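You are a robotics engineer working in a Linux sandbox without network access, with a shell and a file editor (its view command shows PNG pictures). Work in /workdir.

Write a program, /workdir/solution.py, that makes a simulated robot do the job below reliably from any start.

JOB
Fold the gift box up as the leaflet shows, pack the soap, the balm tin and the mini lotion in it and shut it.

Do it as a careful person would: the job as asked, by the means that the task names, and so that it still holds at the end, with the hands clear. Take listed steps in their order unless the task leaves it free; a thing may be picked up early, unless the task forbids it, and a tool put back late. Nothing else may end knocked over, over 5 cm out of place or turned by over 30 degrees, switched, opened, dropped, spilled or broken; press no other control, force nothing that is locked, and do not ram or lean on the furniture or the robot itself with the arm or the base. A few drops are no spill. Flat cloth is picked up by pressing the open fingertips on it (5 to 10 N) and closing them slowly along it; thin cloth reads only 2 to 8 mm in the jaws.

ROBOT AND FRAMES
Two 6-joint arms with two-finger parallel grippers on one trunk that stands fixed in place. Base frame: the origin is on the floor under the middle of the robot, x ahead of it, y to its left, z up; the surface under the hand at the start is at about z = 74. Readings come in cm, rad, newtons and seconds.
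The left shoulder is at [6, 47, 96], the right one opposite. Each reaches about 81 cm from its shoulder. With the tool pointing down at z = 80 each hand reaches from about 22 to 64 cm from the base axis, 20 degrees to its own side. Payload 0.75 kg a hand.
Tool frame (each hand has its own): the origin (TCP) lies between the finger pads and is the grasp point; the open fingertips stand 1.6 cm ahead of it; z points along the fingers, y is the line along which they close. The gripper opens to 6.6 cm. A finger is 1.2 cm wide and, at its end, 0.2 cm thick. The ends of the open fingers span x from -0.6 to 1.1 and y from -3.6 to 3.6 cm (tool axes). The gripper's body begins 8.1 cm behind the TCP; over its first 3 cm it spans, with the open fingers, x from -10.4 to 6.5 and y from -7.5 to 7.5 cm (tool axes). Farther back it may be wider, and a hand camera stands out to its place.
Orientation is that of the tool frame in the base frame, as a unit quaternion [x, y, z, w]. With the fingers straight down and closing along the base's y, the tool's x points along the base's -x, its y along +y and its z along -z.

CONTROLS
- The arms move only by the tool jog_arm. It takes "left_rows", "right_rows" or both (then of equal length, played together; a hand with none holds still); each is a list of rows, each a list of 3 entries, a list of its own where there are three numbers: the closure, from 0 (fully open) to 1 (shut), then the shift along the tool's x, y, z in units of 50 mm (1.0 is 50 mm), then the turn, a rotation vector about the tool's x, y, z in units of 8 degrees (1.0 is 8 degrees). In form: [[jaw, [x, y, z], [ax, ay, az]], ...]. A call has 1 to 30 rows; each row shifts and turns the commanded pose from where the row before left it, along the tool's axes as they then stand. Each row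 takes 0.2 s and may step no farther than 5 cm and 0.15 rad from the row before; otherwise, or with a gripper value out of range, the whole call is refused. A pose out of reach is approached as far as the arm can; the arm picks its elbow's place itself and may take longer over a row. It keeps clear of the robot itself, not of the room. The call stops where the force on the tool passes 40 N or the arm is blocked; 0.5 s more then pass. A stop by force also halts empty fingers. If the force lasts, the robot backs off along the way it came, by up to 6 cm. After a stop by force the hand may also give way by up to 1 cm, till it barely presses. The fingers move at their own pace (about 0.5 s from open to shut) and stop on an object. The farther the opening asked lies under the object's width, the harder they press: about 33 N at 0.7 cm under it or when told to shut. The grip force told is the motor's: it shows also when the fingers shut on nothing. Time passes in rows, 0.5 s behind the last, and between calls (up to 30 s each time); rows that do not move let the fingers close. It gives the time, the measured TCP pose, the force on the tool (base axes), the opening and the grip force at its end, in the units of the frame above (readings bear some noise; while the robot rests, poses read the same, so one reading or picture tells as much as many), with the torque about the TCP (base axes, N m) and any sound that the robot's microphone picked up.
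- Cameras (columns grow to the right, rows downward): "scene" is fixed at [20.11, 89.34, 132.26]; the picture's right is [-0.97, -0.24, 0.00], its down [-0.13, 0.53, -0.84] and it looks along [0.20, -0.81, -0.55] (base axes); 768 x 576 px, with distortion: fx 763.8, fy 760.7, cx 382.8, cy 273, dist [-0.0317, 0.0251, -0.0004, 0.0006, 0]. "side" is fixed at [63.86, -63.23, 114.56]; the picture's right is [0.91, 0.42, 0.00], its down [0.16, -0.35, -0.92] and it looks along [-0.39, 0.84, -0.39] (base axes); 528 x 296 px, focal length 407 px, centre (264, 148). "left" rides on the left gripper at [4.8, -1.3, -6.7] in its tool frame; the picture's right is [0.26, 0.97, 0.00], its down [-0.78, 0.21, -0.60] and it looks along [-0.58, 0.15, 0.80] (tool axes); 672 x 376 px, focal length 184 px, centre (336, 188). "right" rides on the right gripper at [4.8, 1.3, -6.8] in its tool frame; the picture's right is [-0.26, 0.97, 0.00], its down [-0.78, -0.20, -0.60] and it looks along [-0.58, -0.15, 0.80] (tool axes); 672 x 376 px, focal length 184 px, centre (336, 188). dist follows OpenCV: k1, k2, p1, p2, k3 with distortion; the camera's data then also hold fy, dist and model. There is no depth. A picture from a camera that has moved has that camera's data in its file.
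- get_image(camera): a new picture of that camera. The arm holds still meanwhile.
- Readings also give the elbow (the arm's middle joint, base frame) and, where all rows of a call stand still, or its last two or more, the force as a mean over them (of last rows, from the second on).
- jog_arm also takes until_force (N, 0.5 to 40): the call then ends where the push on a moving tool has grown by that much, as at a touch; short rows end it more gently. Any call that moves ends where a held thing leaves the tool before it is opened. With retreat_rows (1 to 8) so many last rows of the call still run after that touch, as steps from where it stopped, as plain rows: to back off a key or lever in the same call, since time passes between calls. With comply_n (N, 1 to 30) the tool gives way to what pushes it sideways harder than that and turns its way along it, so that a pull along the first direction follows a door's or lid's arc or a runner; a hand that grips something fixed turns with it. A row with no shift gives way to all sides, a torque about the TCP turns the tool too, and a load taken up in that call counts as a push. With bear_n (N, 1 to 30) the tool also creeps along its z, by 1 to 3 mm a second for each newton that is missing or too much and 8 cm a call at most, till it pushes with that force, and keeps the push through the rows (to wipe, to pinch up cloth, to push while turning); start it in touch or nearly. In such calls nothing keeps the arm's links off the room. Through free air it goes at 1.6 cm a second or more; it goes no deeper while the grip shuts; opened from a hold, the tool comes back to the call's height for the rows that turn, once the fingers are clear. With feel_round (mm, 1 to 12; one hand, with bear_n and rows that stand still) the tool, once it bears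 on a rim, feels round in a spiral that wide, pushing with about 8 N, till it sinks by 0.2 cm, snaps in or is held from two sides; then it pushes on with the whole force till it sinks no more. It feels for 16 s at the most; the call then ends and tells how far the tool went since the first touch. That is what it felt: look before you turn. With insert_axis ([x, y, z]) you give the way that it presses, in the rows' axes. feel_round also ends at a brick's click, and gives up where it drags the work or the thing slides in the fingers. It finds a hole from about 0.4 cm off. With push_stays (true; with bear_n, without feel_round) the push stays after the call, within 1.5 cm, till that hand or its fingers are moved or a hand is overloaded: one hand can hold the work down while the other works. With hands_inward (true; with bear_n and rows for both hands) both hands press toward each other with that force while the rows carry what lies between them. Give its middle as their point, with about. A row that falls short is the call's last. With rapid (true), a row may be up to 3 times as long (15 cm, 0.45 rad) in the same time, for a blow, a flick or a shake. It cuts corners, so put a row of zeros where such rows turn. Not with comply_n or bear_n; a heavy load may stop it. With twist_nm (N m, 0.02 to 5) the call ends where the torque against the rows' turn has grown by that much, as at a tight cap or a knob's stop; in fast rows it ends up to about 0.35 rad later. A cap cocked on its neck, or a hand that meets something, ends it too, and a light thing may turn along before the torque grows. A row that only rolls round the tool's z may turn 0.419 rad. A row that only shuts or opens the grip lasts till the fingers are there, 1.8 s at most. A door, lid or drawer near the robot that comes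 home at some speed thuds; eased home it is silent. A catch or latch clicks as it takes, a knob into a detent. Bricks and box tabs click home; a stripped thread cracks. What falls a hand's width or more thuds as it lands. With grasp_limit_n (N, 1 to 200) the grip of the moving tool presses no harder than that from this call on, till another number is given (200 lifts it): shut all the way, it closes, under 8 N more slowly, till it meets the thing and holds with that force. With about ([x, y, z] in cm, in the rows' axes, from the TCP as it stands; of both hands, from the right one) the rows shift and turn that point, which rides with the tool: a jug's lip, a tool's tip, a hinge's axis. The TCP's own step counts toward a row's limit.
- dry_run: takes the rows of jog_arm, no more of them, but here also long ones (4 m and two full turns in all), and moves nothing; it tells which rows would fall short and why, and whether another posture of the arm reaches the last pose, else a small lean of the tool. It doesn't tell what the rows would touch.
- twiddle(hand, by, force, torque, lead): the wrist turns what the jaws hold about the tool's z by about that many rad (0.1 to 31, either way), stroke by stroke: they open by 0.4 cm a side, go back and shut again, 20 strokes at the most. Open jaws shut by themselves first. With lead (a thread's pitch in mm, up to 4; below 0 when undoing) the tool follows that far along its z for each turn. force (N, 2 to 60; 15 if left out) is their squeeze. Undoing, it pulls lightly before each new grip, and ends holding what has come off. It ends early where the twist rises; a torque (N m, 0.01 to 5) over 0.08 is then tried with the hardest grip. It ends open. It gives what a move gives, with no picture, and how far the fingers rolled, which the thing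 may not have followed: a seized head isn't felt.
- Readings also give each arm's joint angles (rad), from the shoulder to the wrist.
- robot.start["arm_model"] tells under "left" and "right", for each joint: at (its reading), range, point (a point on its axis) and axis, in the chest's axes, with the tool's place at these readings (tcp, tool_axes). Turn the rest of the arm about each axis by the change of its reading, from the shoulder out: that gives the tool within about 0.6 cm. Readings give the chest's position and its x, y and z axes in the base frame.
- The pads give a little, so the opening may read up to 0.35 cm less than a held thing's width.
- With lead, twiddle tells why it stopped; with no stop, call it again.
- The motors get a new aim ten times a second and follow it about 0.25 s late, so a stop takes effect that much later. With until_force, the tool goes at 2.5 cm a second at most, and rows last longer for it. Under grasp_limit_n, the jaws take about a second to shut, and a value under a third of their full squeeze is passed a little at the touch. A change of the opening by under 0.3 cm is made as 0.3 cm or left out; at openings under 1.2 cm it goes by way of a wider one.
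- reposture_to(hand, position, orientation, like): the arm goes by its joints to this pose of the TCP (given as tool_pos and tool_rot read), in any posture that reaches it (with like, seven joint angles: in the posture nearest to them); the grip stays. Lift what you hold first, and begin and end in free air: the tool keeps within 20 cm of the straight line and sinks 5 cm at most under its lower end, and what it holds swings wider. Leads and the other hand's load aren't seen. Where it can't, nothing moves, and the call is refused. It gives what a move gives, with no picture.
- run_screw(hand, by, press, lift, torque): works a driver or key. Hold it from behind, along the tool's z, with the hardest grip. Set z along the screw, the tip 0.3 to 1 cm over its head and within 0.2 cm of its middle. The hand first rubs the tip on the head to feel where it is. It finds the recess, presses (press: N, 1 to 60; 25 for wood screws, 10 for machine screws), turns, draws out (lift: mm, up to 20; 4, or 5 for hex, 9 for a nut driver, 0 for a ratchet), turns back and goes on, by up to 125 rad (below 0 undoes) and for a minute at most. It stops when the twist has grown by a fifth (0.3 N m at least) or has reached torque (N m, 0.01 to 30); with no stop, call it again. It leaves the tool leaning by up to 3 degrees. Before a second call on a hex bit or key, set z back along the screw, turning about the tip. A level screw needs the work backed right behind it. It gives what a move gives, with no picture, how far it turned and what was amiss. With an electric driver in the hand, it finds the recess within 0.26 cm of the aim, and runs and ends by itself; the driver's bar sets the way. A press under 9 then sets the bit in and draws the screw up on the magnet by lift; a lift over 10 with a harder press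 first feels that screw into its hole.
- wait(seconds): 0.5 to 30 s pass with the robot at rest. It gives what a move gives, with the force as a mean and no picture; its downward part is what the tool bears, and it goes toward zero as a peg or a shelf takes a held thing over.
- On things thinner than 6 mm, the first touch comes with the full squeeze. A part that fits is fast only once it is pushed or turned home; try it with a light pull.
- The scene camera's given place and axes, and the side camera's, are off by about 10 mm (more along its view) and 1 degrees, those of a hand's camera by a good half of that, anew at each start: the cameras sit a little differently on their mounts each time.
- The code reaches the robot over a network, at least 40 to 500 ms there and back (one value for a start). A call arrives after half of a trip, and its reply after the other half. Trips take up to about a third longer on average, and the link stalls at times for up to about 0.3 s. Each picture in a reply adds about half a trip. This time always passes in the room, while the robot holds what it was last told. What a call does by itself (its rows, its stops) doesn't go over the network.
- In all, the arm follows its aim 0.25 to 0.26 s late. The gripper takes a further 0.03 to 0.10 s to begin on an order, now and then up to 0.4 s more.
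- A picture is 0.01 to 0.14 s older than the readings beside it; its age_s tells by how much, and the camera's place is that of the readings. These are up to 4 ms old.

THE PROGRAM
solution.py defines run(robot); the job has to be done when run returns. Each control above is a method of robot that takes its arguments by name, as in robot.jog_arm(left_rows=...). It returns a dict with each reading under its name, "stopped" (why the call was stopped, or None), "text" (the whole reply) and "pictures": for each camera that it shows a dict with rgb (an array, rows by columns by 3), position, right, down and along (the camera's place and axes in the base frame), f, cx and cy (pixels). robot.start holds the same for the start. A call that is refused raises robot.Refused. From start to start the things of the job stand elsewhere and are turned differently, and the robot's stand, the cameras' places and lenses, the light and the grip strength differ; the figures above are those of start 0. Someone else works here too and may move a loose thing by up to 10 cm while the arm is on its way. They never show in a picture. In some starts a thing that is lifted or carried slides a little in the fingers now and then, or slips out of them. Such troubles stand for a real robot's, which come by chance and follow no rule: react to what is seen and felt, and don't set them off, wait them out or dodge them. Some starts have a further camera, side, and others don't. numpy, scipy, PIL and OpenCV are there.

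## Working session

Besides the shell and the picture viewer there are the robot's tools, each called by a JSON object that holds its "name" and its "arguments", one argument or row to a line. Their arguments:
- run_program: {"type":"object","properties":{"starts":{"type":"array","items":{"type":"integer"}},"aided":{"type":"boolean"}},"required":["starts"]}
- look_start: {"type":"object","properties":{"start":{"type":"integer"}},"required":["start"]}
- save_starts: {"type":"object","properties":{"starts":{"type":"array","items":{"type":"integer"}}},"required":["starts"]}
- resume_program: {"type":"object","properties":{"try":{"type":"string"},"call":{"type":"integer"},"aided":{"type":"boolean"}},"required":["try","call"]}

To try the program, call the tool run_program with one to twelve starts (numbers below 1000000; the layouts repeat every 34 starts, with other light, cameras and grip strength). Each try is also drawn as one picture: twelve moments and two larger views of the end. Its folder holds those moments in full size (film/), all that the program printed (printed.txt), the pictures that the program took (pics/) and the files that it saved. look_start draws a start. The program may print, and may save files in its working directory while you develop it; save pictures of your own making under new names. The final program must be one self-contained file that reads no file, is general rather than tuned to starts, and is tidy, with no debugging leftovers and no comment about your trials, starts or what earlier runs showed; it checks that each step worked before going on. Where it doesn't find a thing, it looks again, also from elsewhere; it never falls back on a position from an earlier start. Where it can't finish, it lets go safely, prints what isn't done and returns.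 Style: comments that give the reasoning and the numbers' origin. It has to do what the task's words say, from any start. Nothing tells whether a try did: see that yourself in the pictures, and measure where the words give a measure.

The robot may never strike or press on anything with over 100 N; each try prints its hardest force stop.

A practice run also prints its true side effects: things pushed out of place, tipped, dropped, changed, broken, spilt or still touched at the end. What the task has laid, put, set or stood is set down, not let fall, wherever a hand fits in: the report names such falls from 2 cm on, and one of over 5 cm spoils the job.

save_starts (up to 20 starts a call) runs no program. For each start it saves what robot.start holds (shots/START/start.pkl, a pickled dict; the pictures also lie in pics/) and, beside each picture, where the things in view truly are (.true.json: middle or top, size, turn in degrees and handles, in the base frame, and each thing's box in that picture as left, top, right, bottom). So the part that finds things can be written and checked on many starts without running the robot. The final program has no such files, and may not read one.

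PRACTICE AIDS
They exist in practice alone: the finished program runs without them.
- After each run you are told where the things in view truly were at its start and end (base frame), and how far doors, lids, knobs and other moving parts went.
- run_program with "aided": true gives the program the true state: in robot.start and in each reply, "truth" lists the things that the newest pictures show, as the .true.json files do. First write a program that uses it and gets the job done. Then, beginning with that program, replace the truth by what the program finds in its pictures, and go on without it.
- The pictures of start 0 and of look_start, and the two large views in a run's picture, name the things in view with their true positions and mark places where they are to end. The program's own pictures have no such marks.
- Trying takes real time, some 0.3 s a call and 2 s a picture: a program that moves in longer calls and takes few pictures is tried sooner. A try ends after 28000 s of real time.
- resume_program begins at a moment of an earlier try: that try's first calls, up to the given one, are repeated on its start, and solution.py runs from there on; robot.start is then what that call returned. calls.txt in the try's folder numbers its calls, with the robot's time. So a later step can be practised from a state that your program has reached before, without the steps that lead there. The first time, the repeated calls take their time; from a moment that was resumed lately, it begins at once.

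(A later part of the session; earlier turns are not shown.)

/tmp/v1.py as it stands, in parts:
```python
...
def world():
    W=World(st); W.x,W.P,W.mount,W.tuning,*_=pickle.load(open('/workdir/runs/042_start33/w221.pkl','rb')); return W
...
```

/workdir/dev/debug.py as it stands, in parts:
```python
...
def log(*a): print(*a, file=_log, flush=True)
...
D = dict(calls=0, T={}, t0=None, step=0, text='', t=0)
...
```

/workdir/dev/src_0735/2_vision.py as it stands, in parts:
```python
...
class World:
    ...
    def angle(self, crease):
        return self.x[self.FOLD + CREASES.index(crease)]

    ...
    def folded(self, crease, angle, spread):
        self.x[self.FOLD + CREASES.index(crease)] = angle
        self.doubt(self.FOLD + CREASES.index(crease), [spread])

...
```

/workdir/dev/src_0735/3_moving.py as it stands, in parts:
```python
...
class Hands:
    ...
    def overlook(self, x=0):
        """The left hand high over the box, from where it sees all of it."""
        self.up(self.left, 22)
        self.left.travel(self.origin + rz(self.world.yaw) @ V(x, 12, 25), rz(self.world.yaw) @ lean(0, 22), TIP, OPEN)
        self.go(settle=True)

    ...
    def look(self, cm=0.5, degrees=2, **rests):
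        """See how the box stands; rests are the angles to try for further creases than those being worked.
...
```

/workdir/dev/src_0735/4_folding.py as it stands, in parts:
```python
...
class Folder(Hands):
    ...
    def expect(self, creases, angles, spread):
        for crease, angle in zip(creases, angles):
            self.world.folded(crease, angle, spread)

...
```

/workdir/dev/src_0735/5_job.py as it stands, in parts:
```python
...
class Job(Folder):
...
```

View /tmp/show.png

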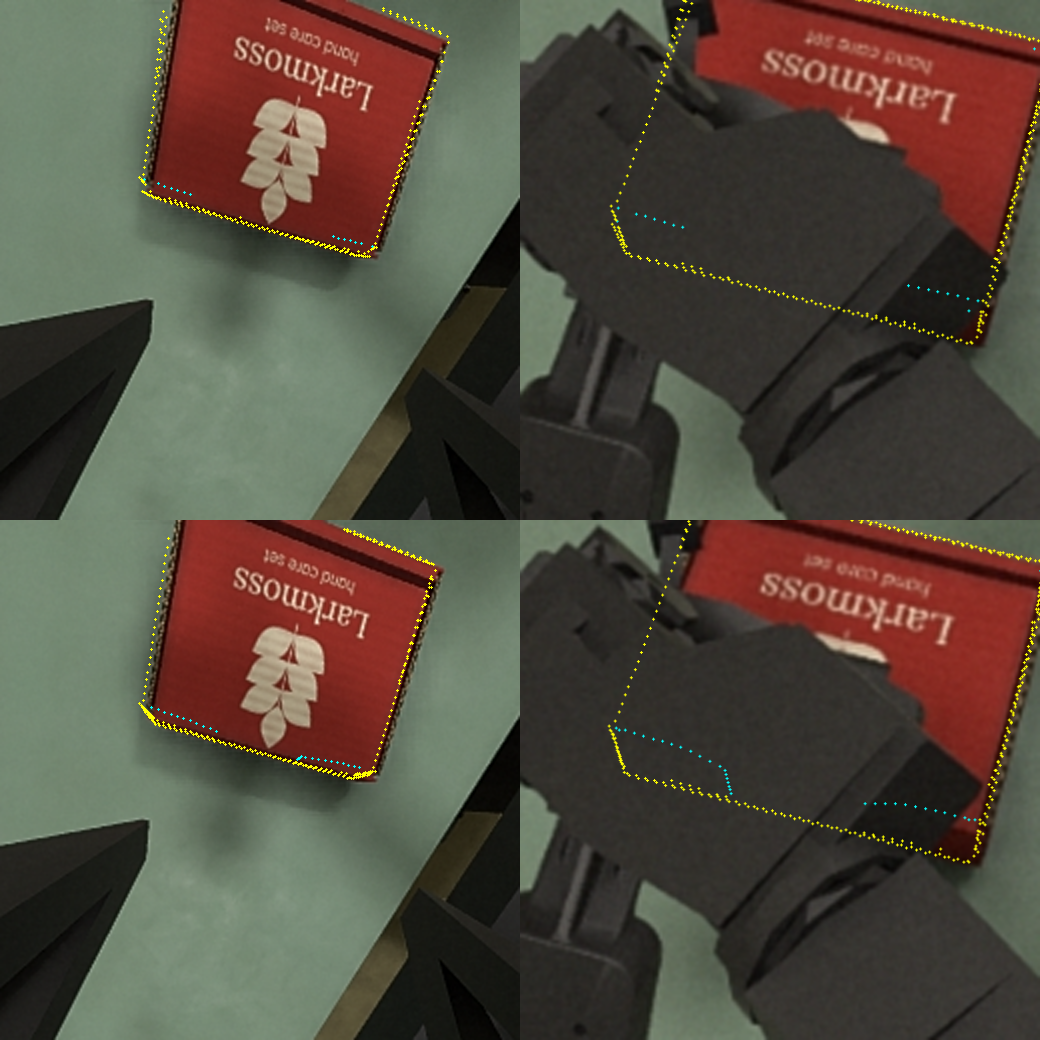

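```bash
cd /workdir; sed -n 1,280p src/4_folding.py
```

```text
# ------------------------------------------------------------------------------------------------ folding

class Folder(Hands):
    """The leaflet's steps. Places on the table are (x, y, heading) at which both arms reach the step's work."""

    def repeat(self, what, tries, done, act):
        """Act, which ends with a look, until done() holds. After a mishap the hands let go and look anew."""
        for _ in range(tries):
            if done():
                return
            try:
                act()
            except Bumped:
                self.let_go()
                self.park(self.right)
                self.overlook()
                self.look(2, 8)
        if not done():
            raise Stuck(what)

    def fold(self, crease, enough, tries, act):
        """Work a crease till it is seen to rest at enough degrees."""
        self.repeat(f'the {crease.replace("_", " ")} does not stay folded', tries,
                    lambda: self.world.angle(crease) >= enough, act)
        self.doubts = {}

    def expect(self, creases, angles, spread):
        for crease, angle in zip(creases, angles):
            self.world.folded(crease, angle, spread)

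    @staticmethod
    def check_pinch(arm):
        if not 0.1 < arm.width < 1.3:       # one layer of card reads 0.2, the doubled front wall 0.85
            raise Bumped(f'the {arm.hand} hand does not have the card')

    def pinch(self, arm, point, R):
        """Take the box by one of its walls."""
        self.over(arm, point, R, TIP, 3.6)
        self.to(arm, opening=0, n=5)
        self.go()
        self.check_pinch(arm)
        self.pinching = arm

    def slide(self, x, y, yaw, tilt=0):
        """Move the pinched box, its back raised by tilt about the front wall's foot."""
        arm, foot = self.pinching, V(0, -HALF_Y - CARD / 2, 0)
        point, R = self.at(arm), self.attitude(arm)
        self.world.put(V(x, y, TABLE) + rz(yaw) @ (foot - rot(EX, tilt) @ foot), yaw, tilt)
        self.origin, self.B = self.world.box()
        self.to(arm, point, R, step=1.5)
        self.go()

    def stand_box(self, x, y, yaw):
        """Have the box stand free at about this place. Unless a hand has it, the left one takes the near wall."""
        def act():
            if not self.pinching:
                self.park(self.right)
                self.pinch(self.left, V(-8.85, -1, 3.1), lean(0, 10))
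            self.slide(x, y, yaw)
            self.release(self.pinching)
            self.go()
            self.look_at_lid()

        self.repeat('the box does not stay in place', 4, lambda: not self.pinching
                    and norm(self.origin[:2] - (x, y)) < 2.5 and abs(self.world.yaw - yaw) < 8, act)

    def bend(self, crease, pose, top, rest, seconds, opening, z):
        """Pinch a small panel with the left hand, turn it about its crease, hold it there and ease it back.

        pose gives the fingertips' place and orientation for an angle of the crease.
        """
        arm, start = self.left, self.world.angle(crease)
        self.doubts = {crease: between(-18, 102)}
        point, R = pose(start)
        self.over(arm, point - 4 * R[:, 2], R, TIP, opening, z)
        self.to(arm, point)
        self.go(settle=True)
        self.to(arm, opening=0, n=4)
        self.go()
        self.check_pinch(arm)
        for angle in np.linspace(start, top, 24):
            self.to(arm, *pose(angle), n=1)
        self.go()
        self.robot.wait(seconds=seconds)
        self.check_pinch(arm)
        self.world.folded(crease, rest, 4)
        self.doubts = {crease: between(rest - 28, rest + 12)}
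        for angle in np.linspace(top, rest, 10)[1:]:
            self.to(arm, *pose(angle), n=1)
        self.release(arm, 2.3, z)
        self.go()

    # ---- the blank goes to where both hands reach it

    def reaching(self, arm, point):
        """Fingers down, leaning toward the shoulder as far as the distance asks for."""
        way = (SHOULDER[arm.hand] - self.base(point)) * (1, 1, 0)
        angle, way = np.interp(norm(way), (50, 58, 65, 70, 75), (0, 15, 28, 40, 50)), unit(way) @ self.B
        return frame(-EZ * cosd(angle) - way * sind(angle), way)

    def drag(self, x, y, yaw):
        """Two fingers press on the flat card, far apart, and take it along against the table's friction of 0.3."""
        # On the front strip, as near to the right shoulder as keeps the hand off the robot's own platform.
        along = next((X for X in (-6, -3, 0, 3) if self.base((X, -14.5, 0))[0] > 30), 6)
        # The card turns about the left finger, so that one presses less: its load brakes the turn.
        spots = {self.left: (V(0, 12, CARD), 8), self.right: (V(along, -14.5, CARD), 14)}
        for arm, (spot, _) in spots.items():
            R = self.reaching(arm, spot)
            self.over(arm, spot + 0.8 * EZ, R, lowest_tip(R), 0)
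        for arm, (spot, force) in spots.items():
            self.to(arm, spot, force=-force * EZ)
        self.go()
        start, goal = V(*self.origin[:2], self.world.yaw), V(x, y, yaw)
        for x, y, yaw in np.linspace(start, goal, int(norm((goal - start) * (1, 1, 0.2))) + 3)[1:]:
            self.world.put((x, y, TABLE), yaw)
            self.origin, self.B = self.world.box()
            for arm, (spot, force) in spots.items():
                way = spot - self.at(arm)
                pull = 0.2 * way / max(norm(way), 0.3)
                self.to(arm, spot, self.reaching(arm, spot), force=force * (pull - EZ), n=1)
        self.go()
        for arm in self.arms:
            self.up(arm, 10)
        self.go()
        self.look(2, 8)

    def place(self, goal, cm, degrees):
        self.repeat('the blank does not slide into reach', 12,
                    lambda: norm(self.origin[:2] - goal[:2]) < cm and abs(self.world.yaw - goal[2]) < degrees,
                    lambda: self.drag(*goal))

    def place_blank(self):
        # Not farther to the right than need be, where the board is.
        self.home = V(41.3, np.clip(self.origin[1] + 0.5, 19.5, 21.5), 2)
        self.place(self.home, 1, 3)

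    # ---- the side walls

    # The left hand's lean, and where along the crease it lifts and pushes. The outer finger is the lower one.
    # It lifts nearly in line with the holding hand, or the card would turn about that.
    SIDE_WORK = {'far': (lean(12, 25), -4.5, 1), 'near': (lean(-9, 36), -4.5, 2)}

    def arc(self, hinge, out, angle, radius, inward=0, onward=0, **how):
        """The left fingertip to a point round a side wall's crease, pushing toward the crease and round it."""
        along, normal = out * cosd(angle) + EZ * sind(angle), EZ * cosd(angle) - out * sind(angle)
        self.to(self.left, hinge + along * radius + EZ * (1 - cosd(angle)) * CARD / 2,
                force=onward * normal - inward * along, **how)

    def butt(self, R, hinge, out):
        """Set the outer finger on the table beside the wall's edge, then close the jaws till it presses on the edge.

        The jaws move it more finely than the arm could, which sticks on the table.
        """
        arm, point = self.left, hinge + out * (SIDE + 0.45)
        close_by = norm(self.at(arm) - point) < 8
        self.over(arm, point + 0.7 * EZ, R, lowest_tip(R, out, OPEN), OPEN, 2.5 if close_by else 9)
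        self.to(arm, point - 0.15 * EZ, force=-2 * EZ)
        self.go()
        for squeeze in (1.2, 0.8, 0.8):
            arm.meant = arm.q       # along the fingers the arm is stiff: it must not be asked to go on
            gap = (self.at(arm) - hinge) @ out - SIDE
            if gap < -0.03 and squeeze < 1:
                break
            self.to(arm, self.at(arm) - 0.05 * EZ, R, force=-5 * out - 3 * EZ,
                    opening=max(1.5, arm.width - 2 * max(gap, 0) - squeeze), n=4)
            self.go()
            arm.tip = lowest_tip(R, out, arm.width)
        arm.meant = arm.q

    def pry(self, end, height):
        """No fingertip gets under flat card, so lift the wall's edge by friction till the crease keeps a gap.

        The pad's friction on card is about 0.35, so the 15 N on the edge carry the 3 N that the crease resists
        with; the holding hand pushes back with half of it. Tells whether the edge stayed on the finger.
        """
        (R, y, _), out, holder = self.SIDE_WORK[end], EX * SIDES[end], self.right
        self.butt(R, out * HALF_X + EY * y, out)
        hinge, weight = self.at(self.left) - out * SIDE, holder.force[2] * EZ
        self.to(holder, force=weight + 8 * out, n=3)
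        self.arc(hinge, out, 0, SIDE, 10.5, -3, n=1)
        rise, missing, held = 0, height, True
        for _ in range(3):
            if held and missing > 0.15:
                full = rise + missing
                while rise < full:      # slowly at first, while the joints' friction turns round
                    rise = min(rise + 0.1 + 0.4 * min(rise, 0.8), full)
                    self.arc(hinge, out, math.degrees(rise / SIDE), SIDE, min(15, 10.5 + 4.5 * rise),
                             min(1.2 + 0.4 * rise, 10 * rise - 2), n=1)
                self.go()
                now = self.at(self.left, measured=True)
                held, missing = norm(now - hinge) > SIDE - 0.8, height - now[2]
        rest = max(3, 0.55 * math.degrees(rise / SIDE) - 4)
        self.to(holder, force=weight, n=3)
        self.arc(hinge, out, rest, SIDE, 4.4, n=4)
        self.arc(hinge, out, rest, SIDE + 0.9, tip=lowest_tip(R, out, OPEN), opening=OPEN, n=3)
        self.go()
        return held

    def swing(self, end, *stages):
        """Swing a side wall up on the finger through these (angle, radius), with the force that its crease asks.

        From the arm's lag, the crease resists with 5 N cm, and 0.16 more for each degree.
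        """
        out = EX * SIDES[end]
        for angle, radius in stages:
            self.arc(out * HALF_X + EY * self.SIDE_WORK[end][2], out, angle, radius,
                     3 * (angle < 35), (5 + 0.16 * angle) / np.interp(angle, (68, 92), (4.5, 3.8)))

    def scoop(self, end):
        """Slide the fingertip into the gap and lift the wall."""
        (R, _, y), out = self.SIDE_WORK[end], EX * SIDES[end]
        self.butt(R, out * HALF_X + EY * y, out)
        self.swing(end, (3, 4.1), (10, 4.1), (20, 4), (30, 3.9), (40, 3.7), (55, 3.6), (68, 3.6))
        self.go()

    def overbend(self, end):
        """Press the wall over as far as its ears allow, 142 degrees, and let it come back slowly."""
        out = EX * SIDES[end]
        hinge = out * HALF_X + EY * self.SIDE_WORK[end][2]
        self.swing(end, *((angle, 3.9) for angle in range(80, 141, 12)))
        self.arc(hinge, out, 142, 3.9, 0, 10.5)     # 12 N would bend the ears backward
        self.go()
        self.robot.wait(seconds=25)
        for angle in (135, 122, 110, *range(103, 65, -6)):
            self.arc(hinge, out, angle, 4, 0, max(0, angle - 85) / 10, n=1)
        self.arc(hinge, out, 62, 6.4)
        self.up(self.left)
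        self.go()
        for ear in ('_front_ear', '_back_ear'):
            self.world.folded(end + ear, -8, 2)       # the floor has bent them back a little

    def raise_side(self, end):
        crease, out, (R, _, y) = end + '_side', EX * SIDES[end], self.SIDE_WORK[end]
        height = 1.7        # cm at the edge, or 22 degrees, of which 6 stay

        def act():
            nonlocal height
            self.place(self.home + (-0.3, 0, 2), 1.5, 6)
            self.hold(self.right, -1, -6, lean(-20, -42), 24)
            self.doubts = {crease: between(0, 100)}
            angle = min(self.world.angle(crease), 80) - 12
            if angle > 3:
                self.over(self.left, out * (HALF_X + 6.4 * cosd(angle)) + EY * y + EZ * 6.4 * sind(angle),
                          R, lowest_tip(R, out, OPEN), OPEN)
                self.arc(out * HALF_X + EY * y, out, angle, 3.9)
                self.swing(end, *((a, 3.8) for a in np.arange(angle + 12, 75, 12)))
            else:
                held = self.pry(end, height)
                self.look()
                if not held or height < 1.3:        # a slip undoes the set: go up in smaller stages
                    height = height + 0.8 if held else max(1.1, height - 0.35)
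                    return
                self.scoop(end)
                self.look()
                if self.world.angle(crease) < 45:
                    return
            self.overbend(end)
            self.look()

        self.fold(crease, 76, 16, act)

    def raise_sides(self):
        self.raise_side('far')
        self.up(self.left)
        self.left.travel(self.base((-11.5, 9, 9)), self.B @ self.SIDE_WORK['near'][0], TIP, OPEN)
        self.raise_side('near')

    # ---- the ears

    def fold_ear(self, end, which):
        s, e, crease = SIDES[end], 1 if which == 'back' else -1, f'{end}_{which}_ear'
        up, inward = V(s * cosd(86), 0, sind(86)), V(-s * sind(86), 0, cosd(86))    # the side walls rest at about 85

        def pose(angle):
            along = e * EY * cosd(angle) + inward * sind(angle)
            return (V(s * HALF_X, e * EAR_Y, CARD / 2) + 2.7 * up + 4.5 * along,
                    frame(along * sind(11) - up * cosd(11), s * along))

        def act():
            self.place(self.home + (-0.8, 0, 3), 2, 7)
```

```bash
cd /workdir; sed -n 280,545p src/4_folding.py; cat dev/debug.py
```

```text
            self.place(self.home + (-0.8, 0, 3), 2, 7)
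            self.hold(self.right, 0, -15.4, lean(0, -34, EY), 18)
            self.bend(crease, pose, 150, 88, 4, 4, 9)
            self.world.folded(end + '_side', self.world.angle(end + '_side'), 4)
            self.look()

        self.fold(crease, 75, 4, act)

    def fold_ears(self):
        for end, which in (('far', 'back'), ('near', 'back'), ('near', 'front'), ('far', 'front')):
            self.fold_ear(end, which)

    # ---- the front wall

    ROLLING = (38.5, 12.5, 13)
    FRONT_CREASES = ('front_wall', 'wall_top', 'inner_wall')
    # Their angles before the strip is rolled in, if it is let go too early, and at home.
    UNROLLED, SPRUNG, LOCKED = (30, 0, 0), (52, 50, 60), (90, 88, 92)

    def crease_front(self):
        """The right hand holds the front strip flat while the left tips the box over it by the near wall."""
        hinge, point, R = V(0, -HALF_Y, CARD / 2), V(-8.9, 0, 1.9), rot(EY, -4) @ lean(0, 36)

        def swing(start, end, n, **options):
            for angle in np.linspace(start, end, n + 1)[1:]:
                self.to(self.left, hinge + rot(EX, angle) @ (point - hinge), rot(EX, angle) @ R, n=1)
            self.go(**options)

        def act():
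            self.park(self.right)
            self.pinch(self.left, point, R)
            self.slide(*self.home)
            self.hold(self.right, 5.5, -15.3, lean(-16, -31, EY), 15)
            self.doubts = {'front_wall': between(0, 60)}
            swing(0, 74, 11)
            self.robot.wait(seconds=6)
            swing(74, 36, 6)        # where the crease carries nothing, so that the holder can leave
            self.up(self.right, 3)
            self.to(self.right, (5.5, -18, 11))
            self.go()
            # If the wall has slid in the fingers, the box lands early: a light grip lets it slide back.
            self.to(self.left, n=2)
            swing(36, 0, 9, grasp_limit_n=5)
            self.world.folded('front_wall', 30, 5)
            self.right.travel(V(36, -8, 88), self.B @ self.attitude(self.right))
            self.to(self.left, n=2)
            self.go(grasp_limit_n=200)
            self.slide(*self.ROLLING)
            self.release(self.left, 3.3, back=0)
            self.park(self.right)
            self.look(1, 3)

        self.fold('front_wall', 22, 5, act)

    @staticmethod
    def roll(wall, strip, moment=22):
        """The right hand's inner finger on the inner wall: the front wall raised, and the strip turned in, so far.

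        The finger stays 3.3 cm out on the inner wall; a shorter lever jams on the ears. Meanwhile the jaws open,
        so that the outer finger comes down outside the front wall. By the arm's lag, these creases resist with
        22 N cm when they are first bent, and with half of that a second time.
        """
        def along(angle):
            return rot(EX, -angle) @ -EY

        inward = along(180 + strip)
        point = (FRONT * EZ + TOP * along(90 + np.clip(strip - 10, 0, 90)) + 3.3 * along(90 + strip)
                 - inward * CARD / 2)
        opening = np.interp(strip, (0, 60, 100, 160), (0, point[1] + 1.8, point[1] + 1, point[1] + 0.8))
        angle = min(45, np.interp(strip, (0, 40, 100, 160), (45, 28, 10, -3)) + 90 - wall)
        R = rot(EX, angle) @ rot(EY, -np.interp(angle, (10, 45), (27, 10))) @ DOWN      # clear of the left hand
        force = moment / (3.3 + TOP * (strip < 100) + FRONT * (wall < 91))
        Q = rot(EX, 90 - wall)
        return dict(point=V(-2.5, -HALF_Y, CARD / 2) + Q @ point, R=R, opening=opening,
                    tip=TIP + EY * np.sign(R[1, 1]) * opening / 2, force=force * Q @ inward)

    @staticmethod
    def prop(wall, gap=0):
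        """The right hand's outer finger under the front wall, with the jaws wide astride a strip that has a set."""
        R, Q = rot(EX, 45) @ rot(EY, -10) @ DOWN, rot(EX, 90 - wall)
        return dict(point=V(-2.5, -HALF_Y, CARD / 2) + Q @ V(0, -CARD / 2 - gap, 3.6), R=R, opening=OPEN,
                    tip=TIP - EY * np.sign(R[1, 1]) * OPEN / 2, force=4 * (gap == 0) * Q @ EY)

    def roll_strip(self):
        """Raise the front wall, then turn the strip in over the ears; turned in earlier, it would land before them."""
        strip = max(0, self.world.angle('wall_top') + self.world.angle('inner_wall'))
        wall = min(self.world.angle('front_wall'), 28 if strip < 30 else 90) - 7        # well under the card
        self.expect(self.FRONT_CREASES, self.SPRUNG, 5)
        self.hold(self.left, -0.5, 4.3, lean(3, 38), 17)
        start = self.roll(wall, strip) if strip < 30 else self.prop(wall, 0.5)
        way_in = V(0, 2.3, -0.3) if strip < 30 else 4 * start['R'][:, 2]
        self.over(self.right, start['point'] - way_in, start['R'], start['tip'], start['opening'], 11)
        if strip >= 30:
            self.to(self.right, **start)
        for angle in np.linspace(wall, 90, 5):
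            self.to(self.right, **self.roll(angle, strip) if strip < 30 else self.prop(angle), n=3)
        for angle in np.arange(160, strip + 5, -20)[::-1]:
            self.to(self.right, **self.roll(91, angle, 22 if strip < 100 else 11), n=3)
        self.go()

    def seat_tabs(self):
        """The right hand pinches the doubled wall, and the left one presses its top till both tabs click.

        The top slopes up to its inner edge, where alone a push has a lever: the left fingertips lie across it.
        """
        left, right = self.arms
        point, R = V(-2.5, -6.56, 2.4), rot(EY, -36) @ DOWN
        self.to(left, force=0.6 * self.B.T @ left.force, n=2)       # the box has to yield to the jaws
        for lower in (0, 0.8, 1.1):     # where the jaws don't get shut, a lower grip has the longer lever
            if lower:
                self.to(right, opening=2.2, n=2)
                self.to(right, point - (lower + 0.5) * EZ, n=3)
            # The tabs drag on the floor, so the finger rises as the jaws shut: its friction lifts them.
            self.to(right, point + (0.2 - lower) * EZ, tip=TIP, force=2 * EZ, opening=0, n=5)
            self.to(right, point - lower * EZ, R, n=5)
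            self.go()
            if right.width < 1:
                break
        if right.width < 0.5:
            raise Bumped('the right hand does not have the doubled wall')
        self.to(right, n=2)
        self.go(grasp_limit_n=12)       # enough against the crease, and the inner wall can still slide
        edge = V(6.3, self.at(right, measured=True)[1] + 0.5, 5.1)
        self.over(left, edge + EZ, lean(21, 11), TIP, 0)
        for force in (14, 22, 30, 2):       # the tabs may slide in only as the load eases
            self.to(left, edge, force=-force * EZ)
            self.go()
            if self.clicks >= 2 or self.at(left, measured=True)[2] < FRONT - 1:     # or the finger has slid off
                break
        if self.clicks:     # that is 10 degrees short of square; free of the jaws, the wall goes all the way home
            self.to(left, force=-22 * EZ, n=1)
            self.to(right, opening=2.2, n=6)
            self.go()
        self.up(left, 7)
        self.to(left, (9, 0, 10))
        self.go()
        self.release(right, 2.6 if self.clicks else OPEN)       # a wall that springs open would cling to the fingers
        self.go(grasp_limit_n=200)

    def roll_front(self):
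        def act():
            self.crease_front()     # in case the wall has been pushed down again
            self.stand_box(*self.ROLLING)
            self.clicks = 0
            self.doubts = {self.FRONT_CREASES: (self.UNROLLED, self.SPRUNG, self.LOCKED),
                           'inner_wall': between(0, 112), 'front_wall': between(10, 96)}
            if self.world.angle('front_wall') < 85:
                self.roll_strip()
            else:
                self.pinch(self.right, V(-2.5, -6.56, 2.4), rot(EY, -36) @ DOWN)
            self.seat_tabs()
            if self.clicks:
                self.doubts = {'front_wall': between(30, 96)}
                self.expect(self.FRONT_CREASES, self.LOCKED, 0.1)
                for end in SIDES:       # the wall draws the ears down, and with them the side walls upright
                    self.world.folded(end + '_side', 89, 0.1)
                    self.world.folded(end + '_front_ear', 90, 0.1)
            self.overlook()
            self.look(1, 3)

        self.repeat('the front wall does not lock', 6, lambda: self.clicks and self.world.angle('front_wall') > 84, act)
        self.expect(self.FRONT_CREASES, self.LOCKED, 0.1)
        self.doubts = {}

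    # ---- the back wall, the wings and the flap

    flap_rests = between(-14, 6)        # before it is folded; the hand bends it back a little at the wings

    def present(self, x, y, yaw, tilt=0):
        """The right hand takes the front wall, leaning away from the lid's work, and sets the box ready."""
        if self.pinching is not self.right:
            point, R = V(-4, -6.56, 2.7), rot(EY, -36) @ DOWN
            if not all(self.right.reaches(self.base(point + z * EZ), self.B @ R) for z in (0, 6)):
                self.stand_box(40, 12, yaw)
            self.pinch(self.right, point, R)
        elif norm(self.origin[:2] - (x, y)) < 1 and abs(self.B[2, 1] - sind(tilt)) < 0.06:
            return
        self.slide(x, y, yaw, tilt)
        self.look_at_lid()

    def look_at_lid(self):
        """The flap's edge is easily taken for the front wall's, so it is sought only where it can rest."""
        self.overlook()
        for crease, spread in (('back_wall', 6), ('lid', 4)):
            self.world.folded(crease, self.world.angle(crease), spread)
        self.look(1, 3, flap=self.flap_rests)

    def raise_back(self):
        """The box is tipped so that the left finger gets under the flap, and that pushes lid and back wall up."""
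        left, right = self.arms
        foot, hinge = V(0, -HALF_Y - CARD / 2, 0), V(0, HALF_Y, CARD / 2)

        def act():
            self.present(42, 13, 5)
            self.doubts = {'back_wall': between(0, 72)}
            point, R = self.at(right), self.attitude(right)

            def move(tilt, angle, n, push=0):
                Q = rot(EX, tilt)
                self.to(right, foot + Q @ (point - foot), Q @ R, n=n)
                self.to(left, foot + Q @ (hinge + rot(EX, angle) @ V(0, 19, -CARD / 2) - foot),
                        force=rot(EX, tilt + angle) @ EZ * push, n=n)

            left.travel(self.base((0, 31, 22)), self.B @ lean(0, 45, EY), TIP, 0)
            self.to(left, (0, 31, 14))
            self.go(settle=True)
            self.to(left, (0, 32, 8))
            self.to(right, foot + rot(EX, 20) @ (point - foot), rot(EX, 20) @ R)
            self.go()
            self.to(left, (0, 25, 8))
            self.go()
            for tilt, angle in ((20, 5), (20, 15), (20, 25), (15, 40), (8, 57), (0, 75), (0, 87), (0, 99)):
                move(tilt, angle, 3, 1)
            self.go()
            self.robot.wait(seconds=8)
            for angle in range(90, 39, -10):
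                move(0, angle, 2)
            self.to(left, (0, 26, 16))
            self.look_at_lid()

        self.fold('back_wall', 28, 3, act)

    def lid(self, more=0):
        """The middle of the lid's crease, the way to its free edge, and its normal, if the back wall gives by more."""
        back = self.world.angle('back_wall') + more
        Q = rot(EX, back + self.world.angle('lid'))
        return V(0, HALF_Y, CARD / 2) + rot(EX, back) @ EY * BACK, Q @ EY, Q @ EZ

    def fold_wing(self, end):
        s, crease = SIDES[end], end + '_wing'

        def pose(angle):
            hinge, along, normal = self.lid()
            out = s * EX * cosd(angle) + normal * sind(angle)
            return hinge + 9.2 * along + s * EX * WING_X + 2.6 * out, frame(-along * cosd(33) - out * sind(33), -out)

        def act():
            self.present(43, 13, 14, 16)    # tipped, since the hand has to come along the lid from above
            self.bend(crease, pose, 150, 88, 20, 5.3, 21)
            self.look_at_lid()

        self.fold(crease, 82, 4, act)

    def fold_flap(self):
        def pose(angle):        # near the end the lid is pulled back, so that the hand doesn't come out level
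            back = min(0, 38 - self.world.angle('back_wall'))
            hinge, along, normal = self.lid(np.interp(angle, (60, 110), (0, back)))
            out = along * cosd(angle) + normal * sind(angle)
            return hinge + LID * along + 2 * EX + 1.6 * out, frame(EX * sind(5) - out * cosd(5), -EX)

        def act():
            self.present(41, 14, 5)
            self.bend('flap', pose, 110, 66, 2, 5.3, 21)
            self.look_at_lid()

        self.fold('flap', 45, 4, act)
        self.flap_rests = between(42, 94)

    def fold_lid_tabs(self):
        self.fold_wing('far')
        self.fold_wing('near')
        self.fold_flap()




# ================================================================ development only
import sys, pickle, base64
np.set_printoptions(precision=2, suppress=True, linewidth=200)
_log = open('log.txt', 'w')
def log(*a): print(*a, file=_log, flush=True)
RESUME = None
D = dict(calls=0, T={}, t0=None, step=0, text='', t=0)
def _short(n): return 'gw' if n == 'far_wing' else ''.join(w[0] for w in n.split('_'))
_f = lambda v, d=1: ','.join(f'{x:.{d}f}' for x in v)
class Spy:
    def __init__(s, r): s.r, s.start, s.Refused = r, r.start, r.Refused; s.note(r.start)
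    def note(s, r):
        D['t'] = r.get('t', D['t'])
        for t in D['T'].values(): t['old'] = 1
        for t in r.get('truth') or []:
            D['T'][t['name'].replace('gift box ', '').replace('right', 'far').replace('left', 'near').replace('lid wing', 'wing').replace('tuck ', '').replace('lid flap', 'flap').replace('balm ', '').replace('mini ', '').replace(' ', '_')] = dict(t)
    def __getattr__(s, n):
        def call(**k):
            r = getattr(s.r, n)(**k); D['calls'] += 1; s.note(r); D['last'] = r if n != 'get_image' else D.get('last')
            D['text'] += ' '.join(l for l in r['text'].split('\n') if l and not l.startswith(('t:', 't ', 'left_', 'right_', 'chest', 'left joints', 'right joints', 'stops so'))) if n != 'get_image' else ''
            return r
        return call
def _truth(j):
    T = D['T']
    if 'gift_box' not in T: return ''
    b = T['gift_box']; e = V(*b['centre'][:2], b['yaw']) - V(*j.origin[:2], j.world.yaw)
    if D['t0'] is not None: e -= D['t0']
    return _f(e) + (f" T{b['tilt']}" if b['tilt'] else '') + ' ' + ' '.join(f"{_short(n)}={t['now']:.0f}" + '?' * t.get('old', 0) for n, t in sorted(T.items()) if 'now' in t and abs(t['now']) > 2.5)
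def _who():
    f = sys._getframe(2); names = []
    while f and len(names) < 2:
        if f.f_code.co_name not in ('act', '<lambda>', '_go', '_look', '_repeat', 'repeat', 'fold'): names.append(f.f_code.co_name)
        f = f.f_back
    return '<'.join(names)
_go0, _look0, _repeat0, _fit0, _find0, _pg0 = Hands.go, Hands.look, Folder.repeat, World.fit, find_good, Job.pack_good
def _go(s, settle=False, **k):
    arms = [a for a in s.arms if a.rows]; who = _who(); goal = {a: a.meant for a in arms}; err = ''
    try: return _go0(s, settle, **k)
    except Bumped as e: err = f' BUMPED {e}'; raise
    finally:
        if arms and (err or D['text'] or settle and max(norm(a.pose(a.q)[0] - a.pose(goal[a])[0]) for a in arms) > 1.3 or not who.startswith(('over<', 'park', 'overlook', 'calibrate'))):
            out = f"#{D['calls']} {who}"
            for a in arms:
                now = s.at(a, measured=True); p, R = a.pose(goal[a])
                out += f" {a.hand[0]} {_f(now)} e {_f(now - (p + R @ a.tip - s.origin) @ s.B)} F {_f(V(*D['last'][a.hand + '_contact_force']) @ s.B, 0)}" + (f" w{a.width:.2f}" if a.width < 6.4 else '') + (f" g{D['last'][a.hand + '_grip_force']:.0f}" if 0.5 < a.width < 1.5 else '')
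            log(out, '|', _truth(s), D['text'][:300], err)
        D['text'] = ''
def _fit(w, cam, *a):
    ok = _fit0(w, cam, *a); D['fits'] = D.get('fits', '') + (cam['name'][0].upper() if ok else cam['name'][0] + '!'); return ok
_ex0 = World.explain
def _explain(w, cams, doubts, wide):
    pickle.dump(dict(x=w.x, P=w.P, mount=w.mount, doubts=doubts, wide=wide, T=D['T'], t0=D['t0'], cams=[{k: v for k, v in c.items() if k != 'tone'} for c in cams]), open(f"ex{D['calls']}.pkl", 'wb'))
    return _ex0(w, cams, doubts, wide)
World.explain = _explain
def _look(s, *a, **k):
    D['fits'] = ''
    try: _look0(s, *a, **k)
    finally:
        W = s.world; T = D['T']; bad = [f"{_short(n)}{W.angle(n) - T[n]['now']:+.0f}" for n in CREASES if n in T and not T[n].get('old') and abs(W.angle(n) - T[n]['now']) > 4]
        log(f"#{D['calls']} LOOK {D['fits']} at {_f((*s.origin[:2], W.yaw))}", ' '.join(f'{_short(n)}={W.angle(n):.0f}' for n in (s.doubts or CREASES) if isinstance(n, str) if s.doubts or abs(W.angle(n)) > 2.5), 'OFF ' + ' '.join(bad) if bad else '', '|', _truth(s))
_cb0 = Job.check_box
def _cb(s):
    D['fits'] = ''
    try: _cb0(s)
    finally:
        if '!' in D['fits']: log(f"#{D['calls']} CHECK {D['fits']}")
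Job.check_box = _cb
def _findgood(cam, name, around, span, *a):
    r = _find0(cam, name, around, span, *a); t = D['T'].get(name)
    if span < 2 or span > 2 and r is not None: log(f"#{D['calls']} FIND {name} {cam['name']} span {span} z {around[2]:.1f}", 'none' if r is None else f'{_f(r[0])} yaw {r[1]:.0f}', f"| {_f(V(*t['centre']) - V(*(D['t0'][:2] if D['t0'] is not None else (0, 0)), 0))} yaw {t['yaw']} T{t.get('tilt')}{'?' * t.get('old', 0)}" if t else '')
    return r
def _save(j, tag, more=None):
    W = j.world
    pickle.dump(dict(x=W.x, P=W.P, mount=W.mount, cal=W.calibrating, arms=[{k: v for k, v in a.__dict__.items() if k != 'world'} for a in j.arms], origin=j.origin, B=j.B,
                     pinch=j.pinching and j.pinching.hand, attrs={k: v for k, v in j.__dict__.items() if k not in ('robot', 'world', 'left', 'right', 'arms', 'pinching')}, D={k: v for k, v in D.items() if k != 'last'}, more=more), open(f"{tag}{D['calls']}.pkl", 'wb'))
def _repeat(s, what, tries, done, act):
    def act2(): _save(s, 'w'); log(f"-- #{D['calls']} t={D['t']:.0f} try: {what}"); return act()
    return _repeat0(s, what, tries, done, act2)
def _pg(s, name):
    if D.get('skip') and name != D['skip']: return
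    D['skip'] = name; _save(s, 'w'); D['skip'] = None; log(f"-- #{D['calls']} t={D['t']:.0f} pack {name}"); return _pg0(s, name)
_fb0 = find_body
def find_body(cams, name, poses, around, span, level=False):
    r = _fb0(cams, name, poses, around, span, level); t = D['T'].get(name)
    if t:
        pickle.dump(dict(cams=[{k: v for k, v in c.items() if k != 'tone'} for c in cams], T=t, t0=D['t0'], name=name, around=around, poses=poses, span=span, level=level), open(f"b{D['calls']}.pkl", 'wb'))
    log(f"#{D['calls']} BODY {name} n{len(cams)} sc {r[0]:.2f} {_f(r[1])} T{np.degrees(np.arccos(min(1, abs(r[2][2, 2])))):.0f}", f"| {_f(V(*t['centre']) - V(*D['t0'][:2], 0))} T{t['tilt']}{'?' * t.get('old', 0)}" if t else '')
    return r
_pic0 = Hands.picture
def _pic(s, name):
    cam = _pic0(s, name)
    if s.STEPS[D['step']] == 'pack': pickle.dump(dict(cam={k: v for k, v in cam.items() if k != 'tone'}, T={n: D['T'].get(n) for n in GOODS}, t0=D['t0']), open(f"g{D['calls']}.pkl", 'wb'))
    return cam
Hands.picture = _pic
Hands.go, Hands.look, Folder.repeat, World.fit, find_good, Job.pack_good = _go, _look, _repeat, _fit, _findgood, _pg
STOP = None
def run(robot):
    import traceback
    if RESUME:
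        S = pickle.loads(base64.b64decode(RESUME)); D.update(S['D']); robot = Spy(robot)
        job = Job.__new__(Job); W = job.world = World.__new__(World); W.x, W.P, W.mount, W.calibrating = S['x'], S['P'], S['mount'], S['cal']
        job.robot, job.origin, job.B = robot, S['origin'], S['B']; job.left, job.right = job.arms = [Arm.__new__(Arm), Arm.__new__(Arm)]
        for a, d in zip(job.arms, S['arms']): a.__dict__.update(d, world=W)
        job.cameras = ['scene', 'left']; job.clicks = 0; job.last_known = {}; job.__dict__.update(S['attrs']); job.pinching = S['pinch'] and getattr(job, S['pinch'])
    else:
        robot = Spy(robot); job = Job(robot)
    for k, step in list(enumerate(job.STEPS))[D['step']:]:
        if step == STOP: break
        D['step'] = k; _save(job, 'w'); log(f"== #{D['calls']} t={D['t']:.0f} {step}")
        try:
            getattr(job, step)()
            if step == 'survey':
                x = job.world.x
                if 'gift_box' in D['T']: D['t0'] = V(*D['T']['gift_box']['centre'][:2], 0) - V(*job.origin[:2], 0)
                log('cal', D['fits'], np.degrees(x[:6]).round(1), np.degrees(x[15:21]).round(1), D['t0'], _f((*job.origin[:2], job.world.yaw)))
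        except (Stuck, Bumped, robot.Refused) as trouble:
            log('STOPPED', step, repr(trouble), [f'{f.name}:{f.lineno}' for f in traceback.extract_tb(trouble.__traceback__)][-4:]); job.let_go(); print('stopped at', step, trouble); return
    log('FINISHED', f"t={D['t']:.0f}", _truth(job)); print('finished')
```

```bash
cd /workdir; cat > dev/x_last.py <<'EOF'

_pl0, _clear0 = Job.press_lid, Job.clear
def _views(s, x, P, o, B, k):
    for ax in (-6, -11, -16, 7):
        s.world.x, s.world.P, s.origin, s.B = x.copy(), P.copy(), o, B
        s.expect(s.LID_CREASES, s.LID_RESTS[k], 3)
        s.overlook(ax)
        for crease, spread in (('back_wall', 6), ('lid', 4)):
            s.world.folded(crease, s.world.angle(crease), spread)
        log('VIEW', ax)
        s.look(1, 3, flap=s.flap_rests)
def _pl(s):
    r = _pl0(s); D['pre'] = s.world.x.copy(), s.world.P.copy(), s.origin, s.B; return r
def _clear(s):
    _views(s, *D['pre'], 0); _clear0(s)
Job.press_lid, Job.clear = _pl, _clear
EOF
dev/mk dev/x_last.py
```

```text
(no output)
```

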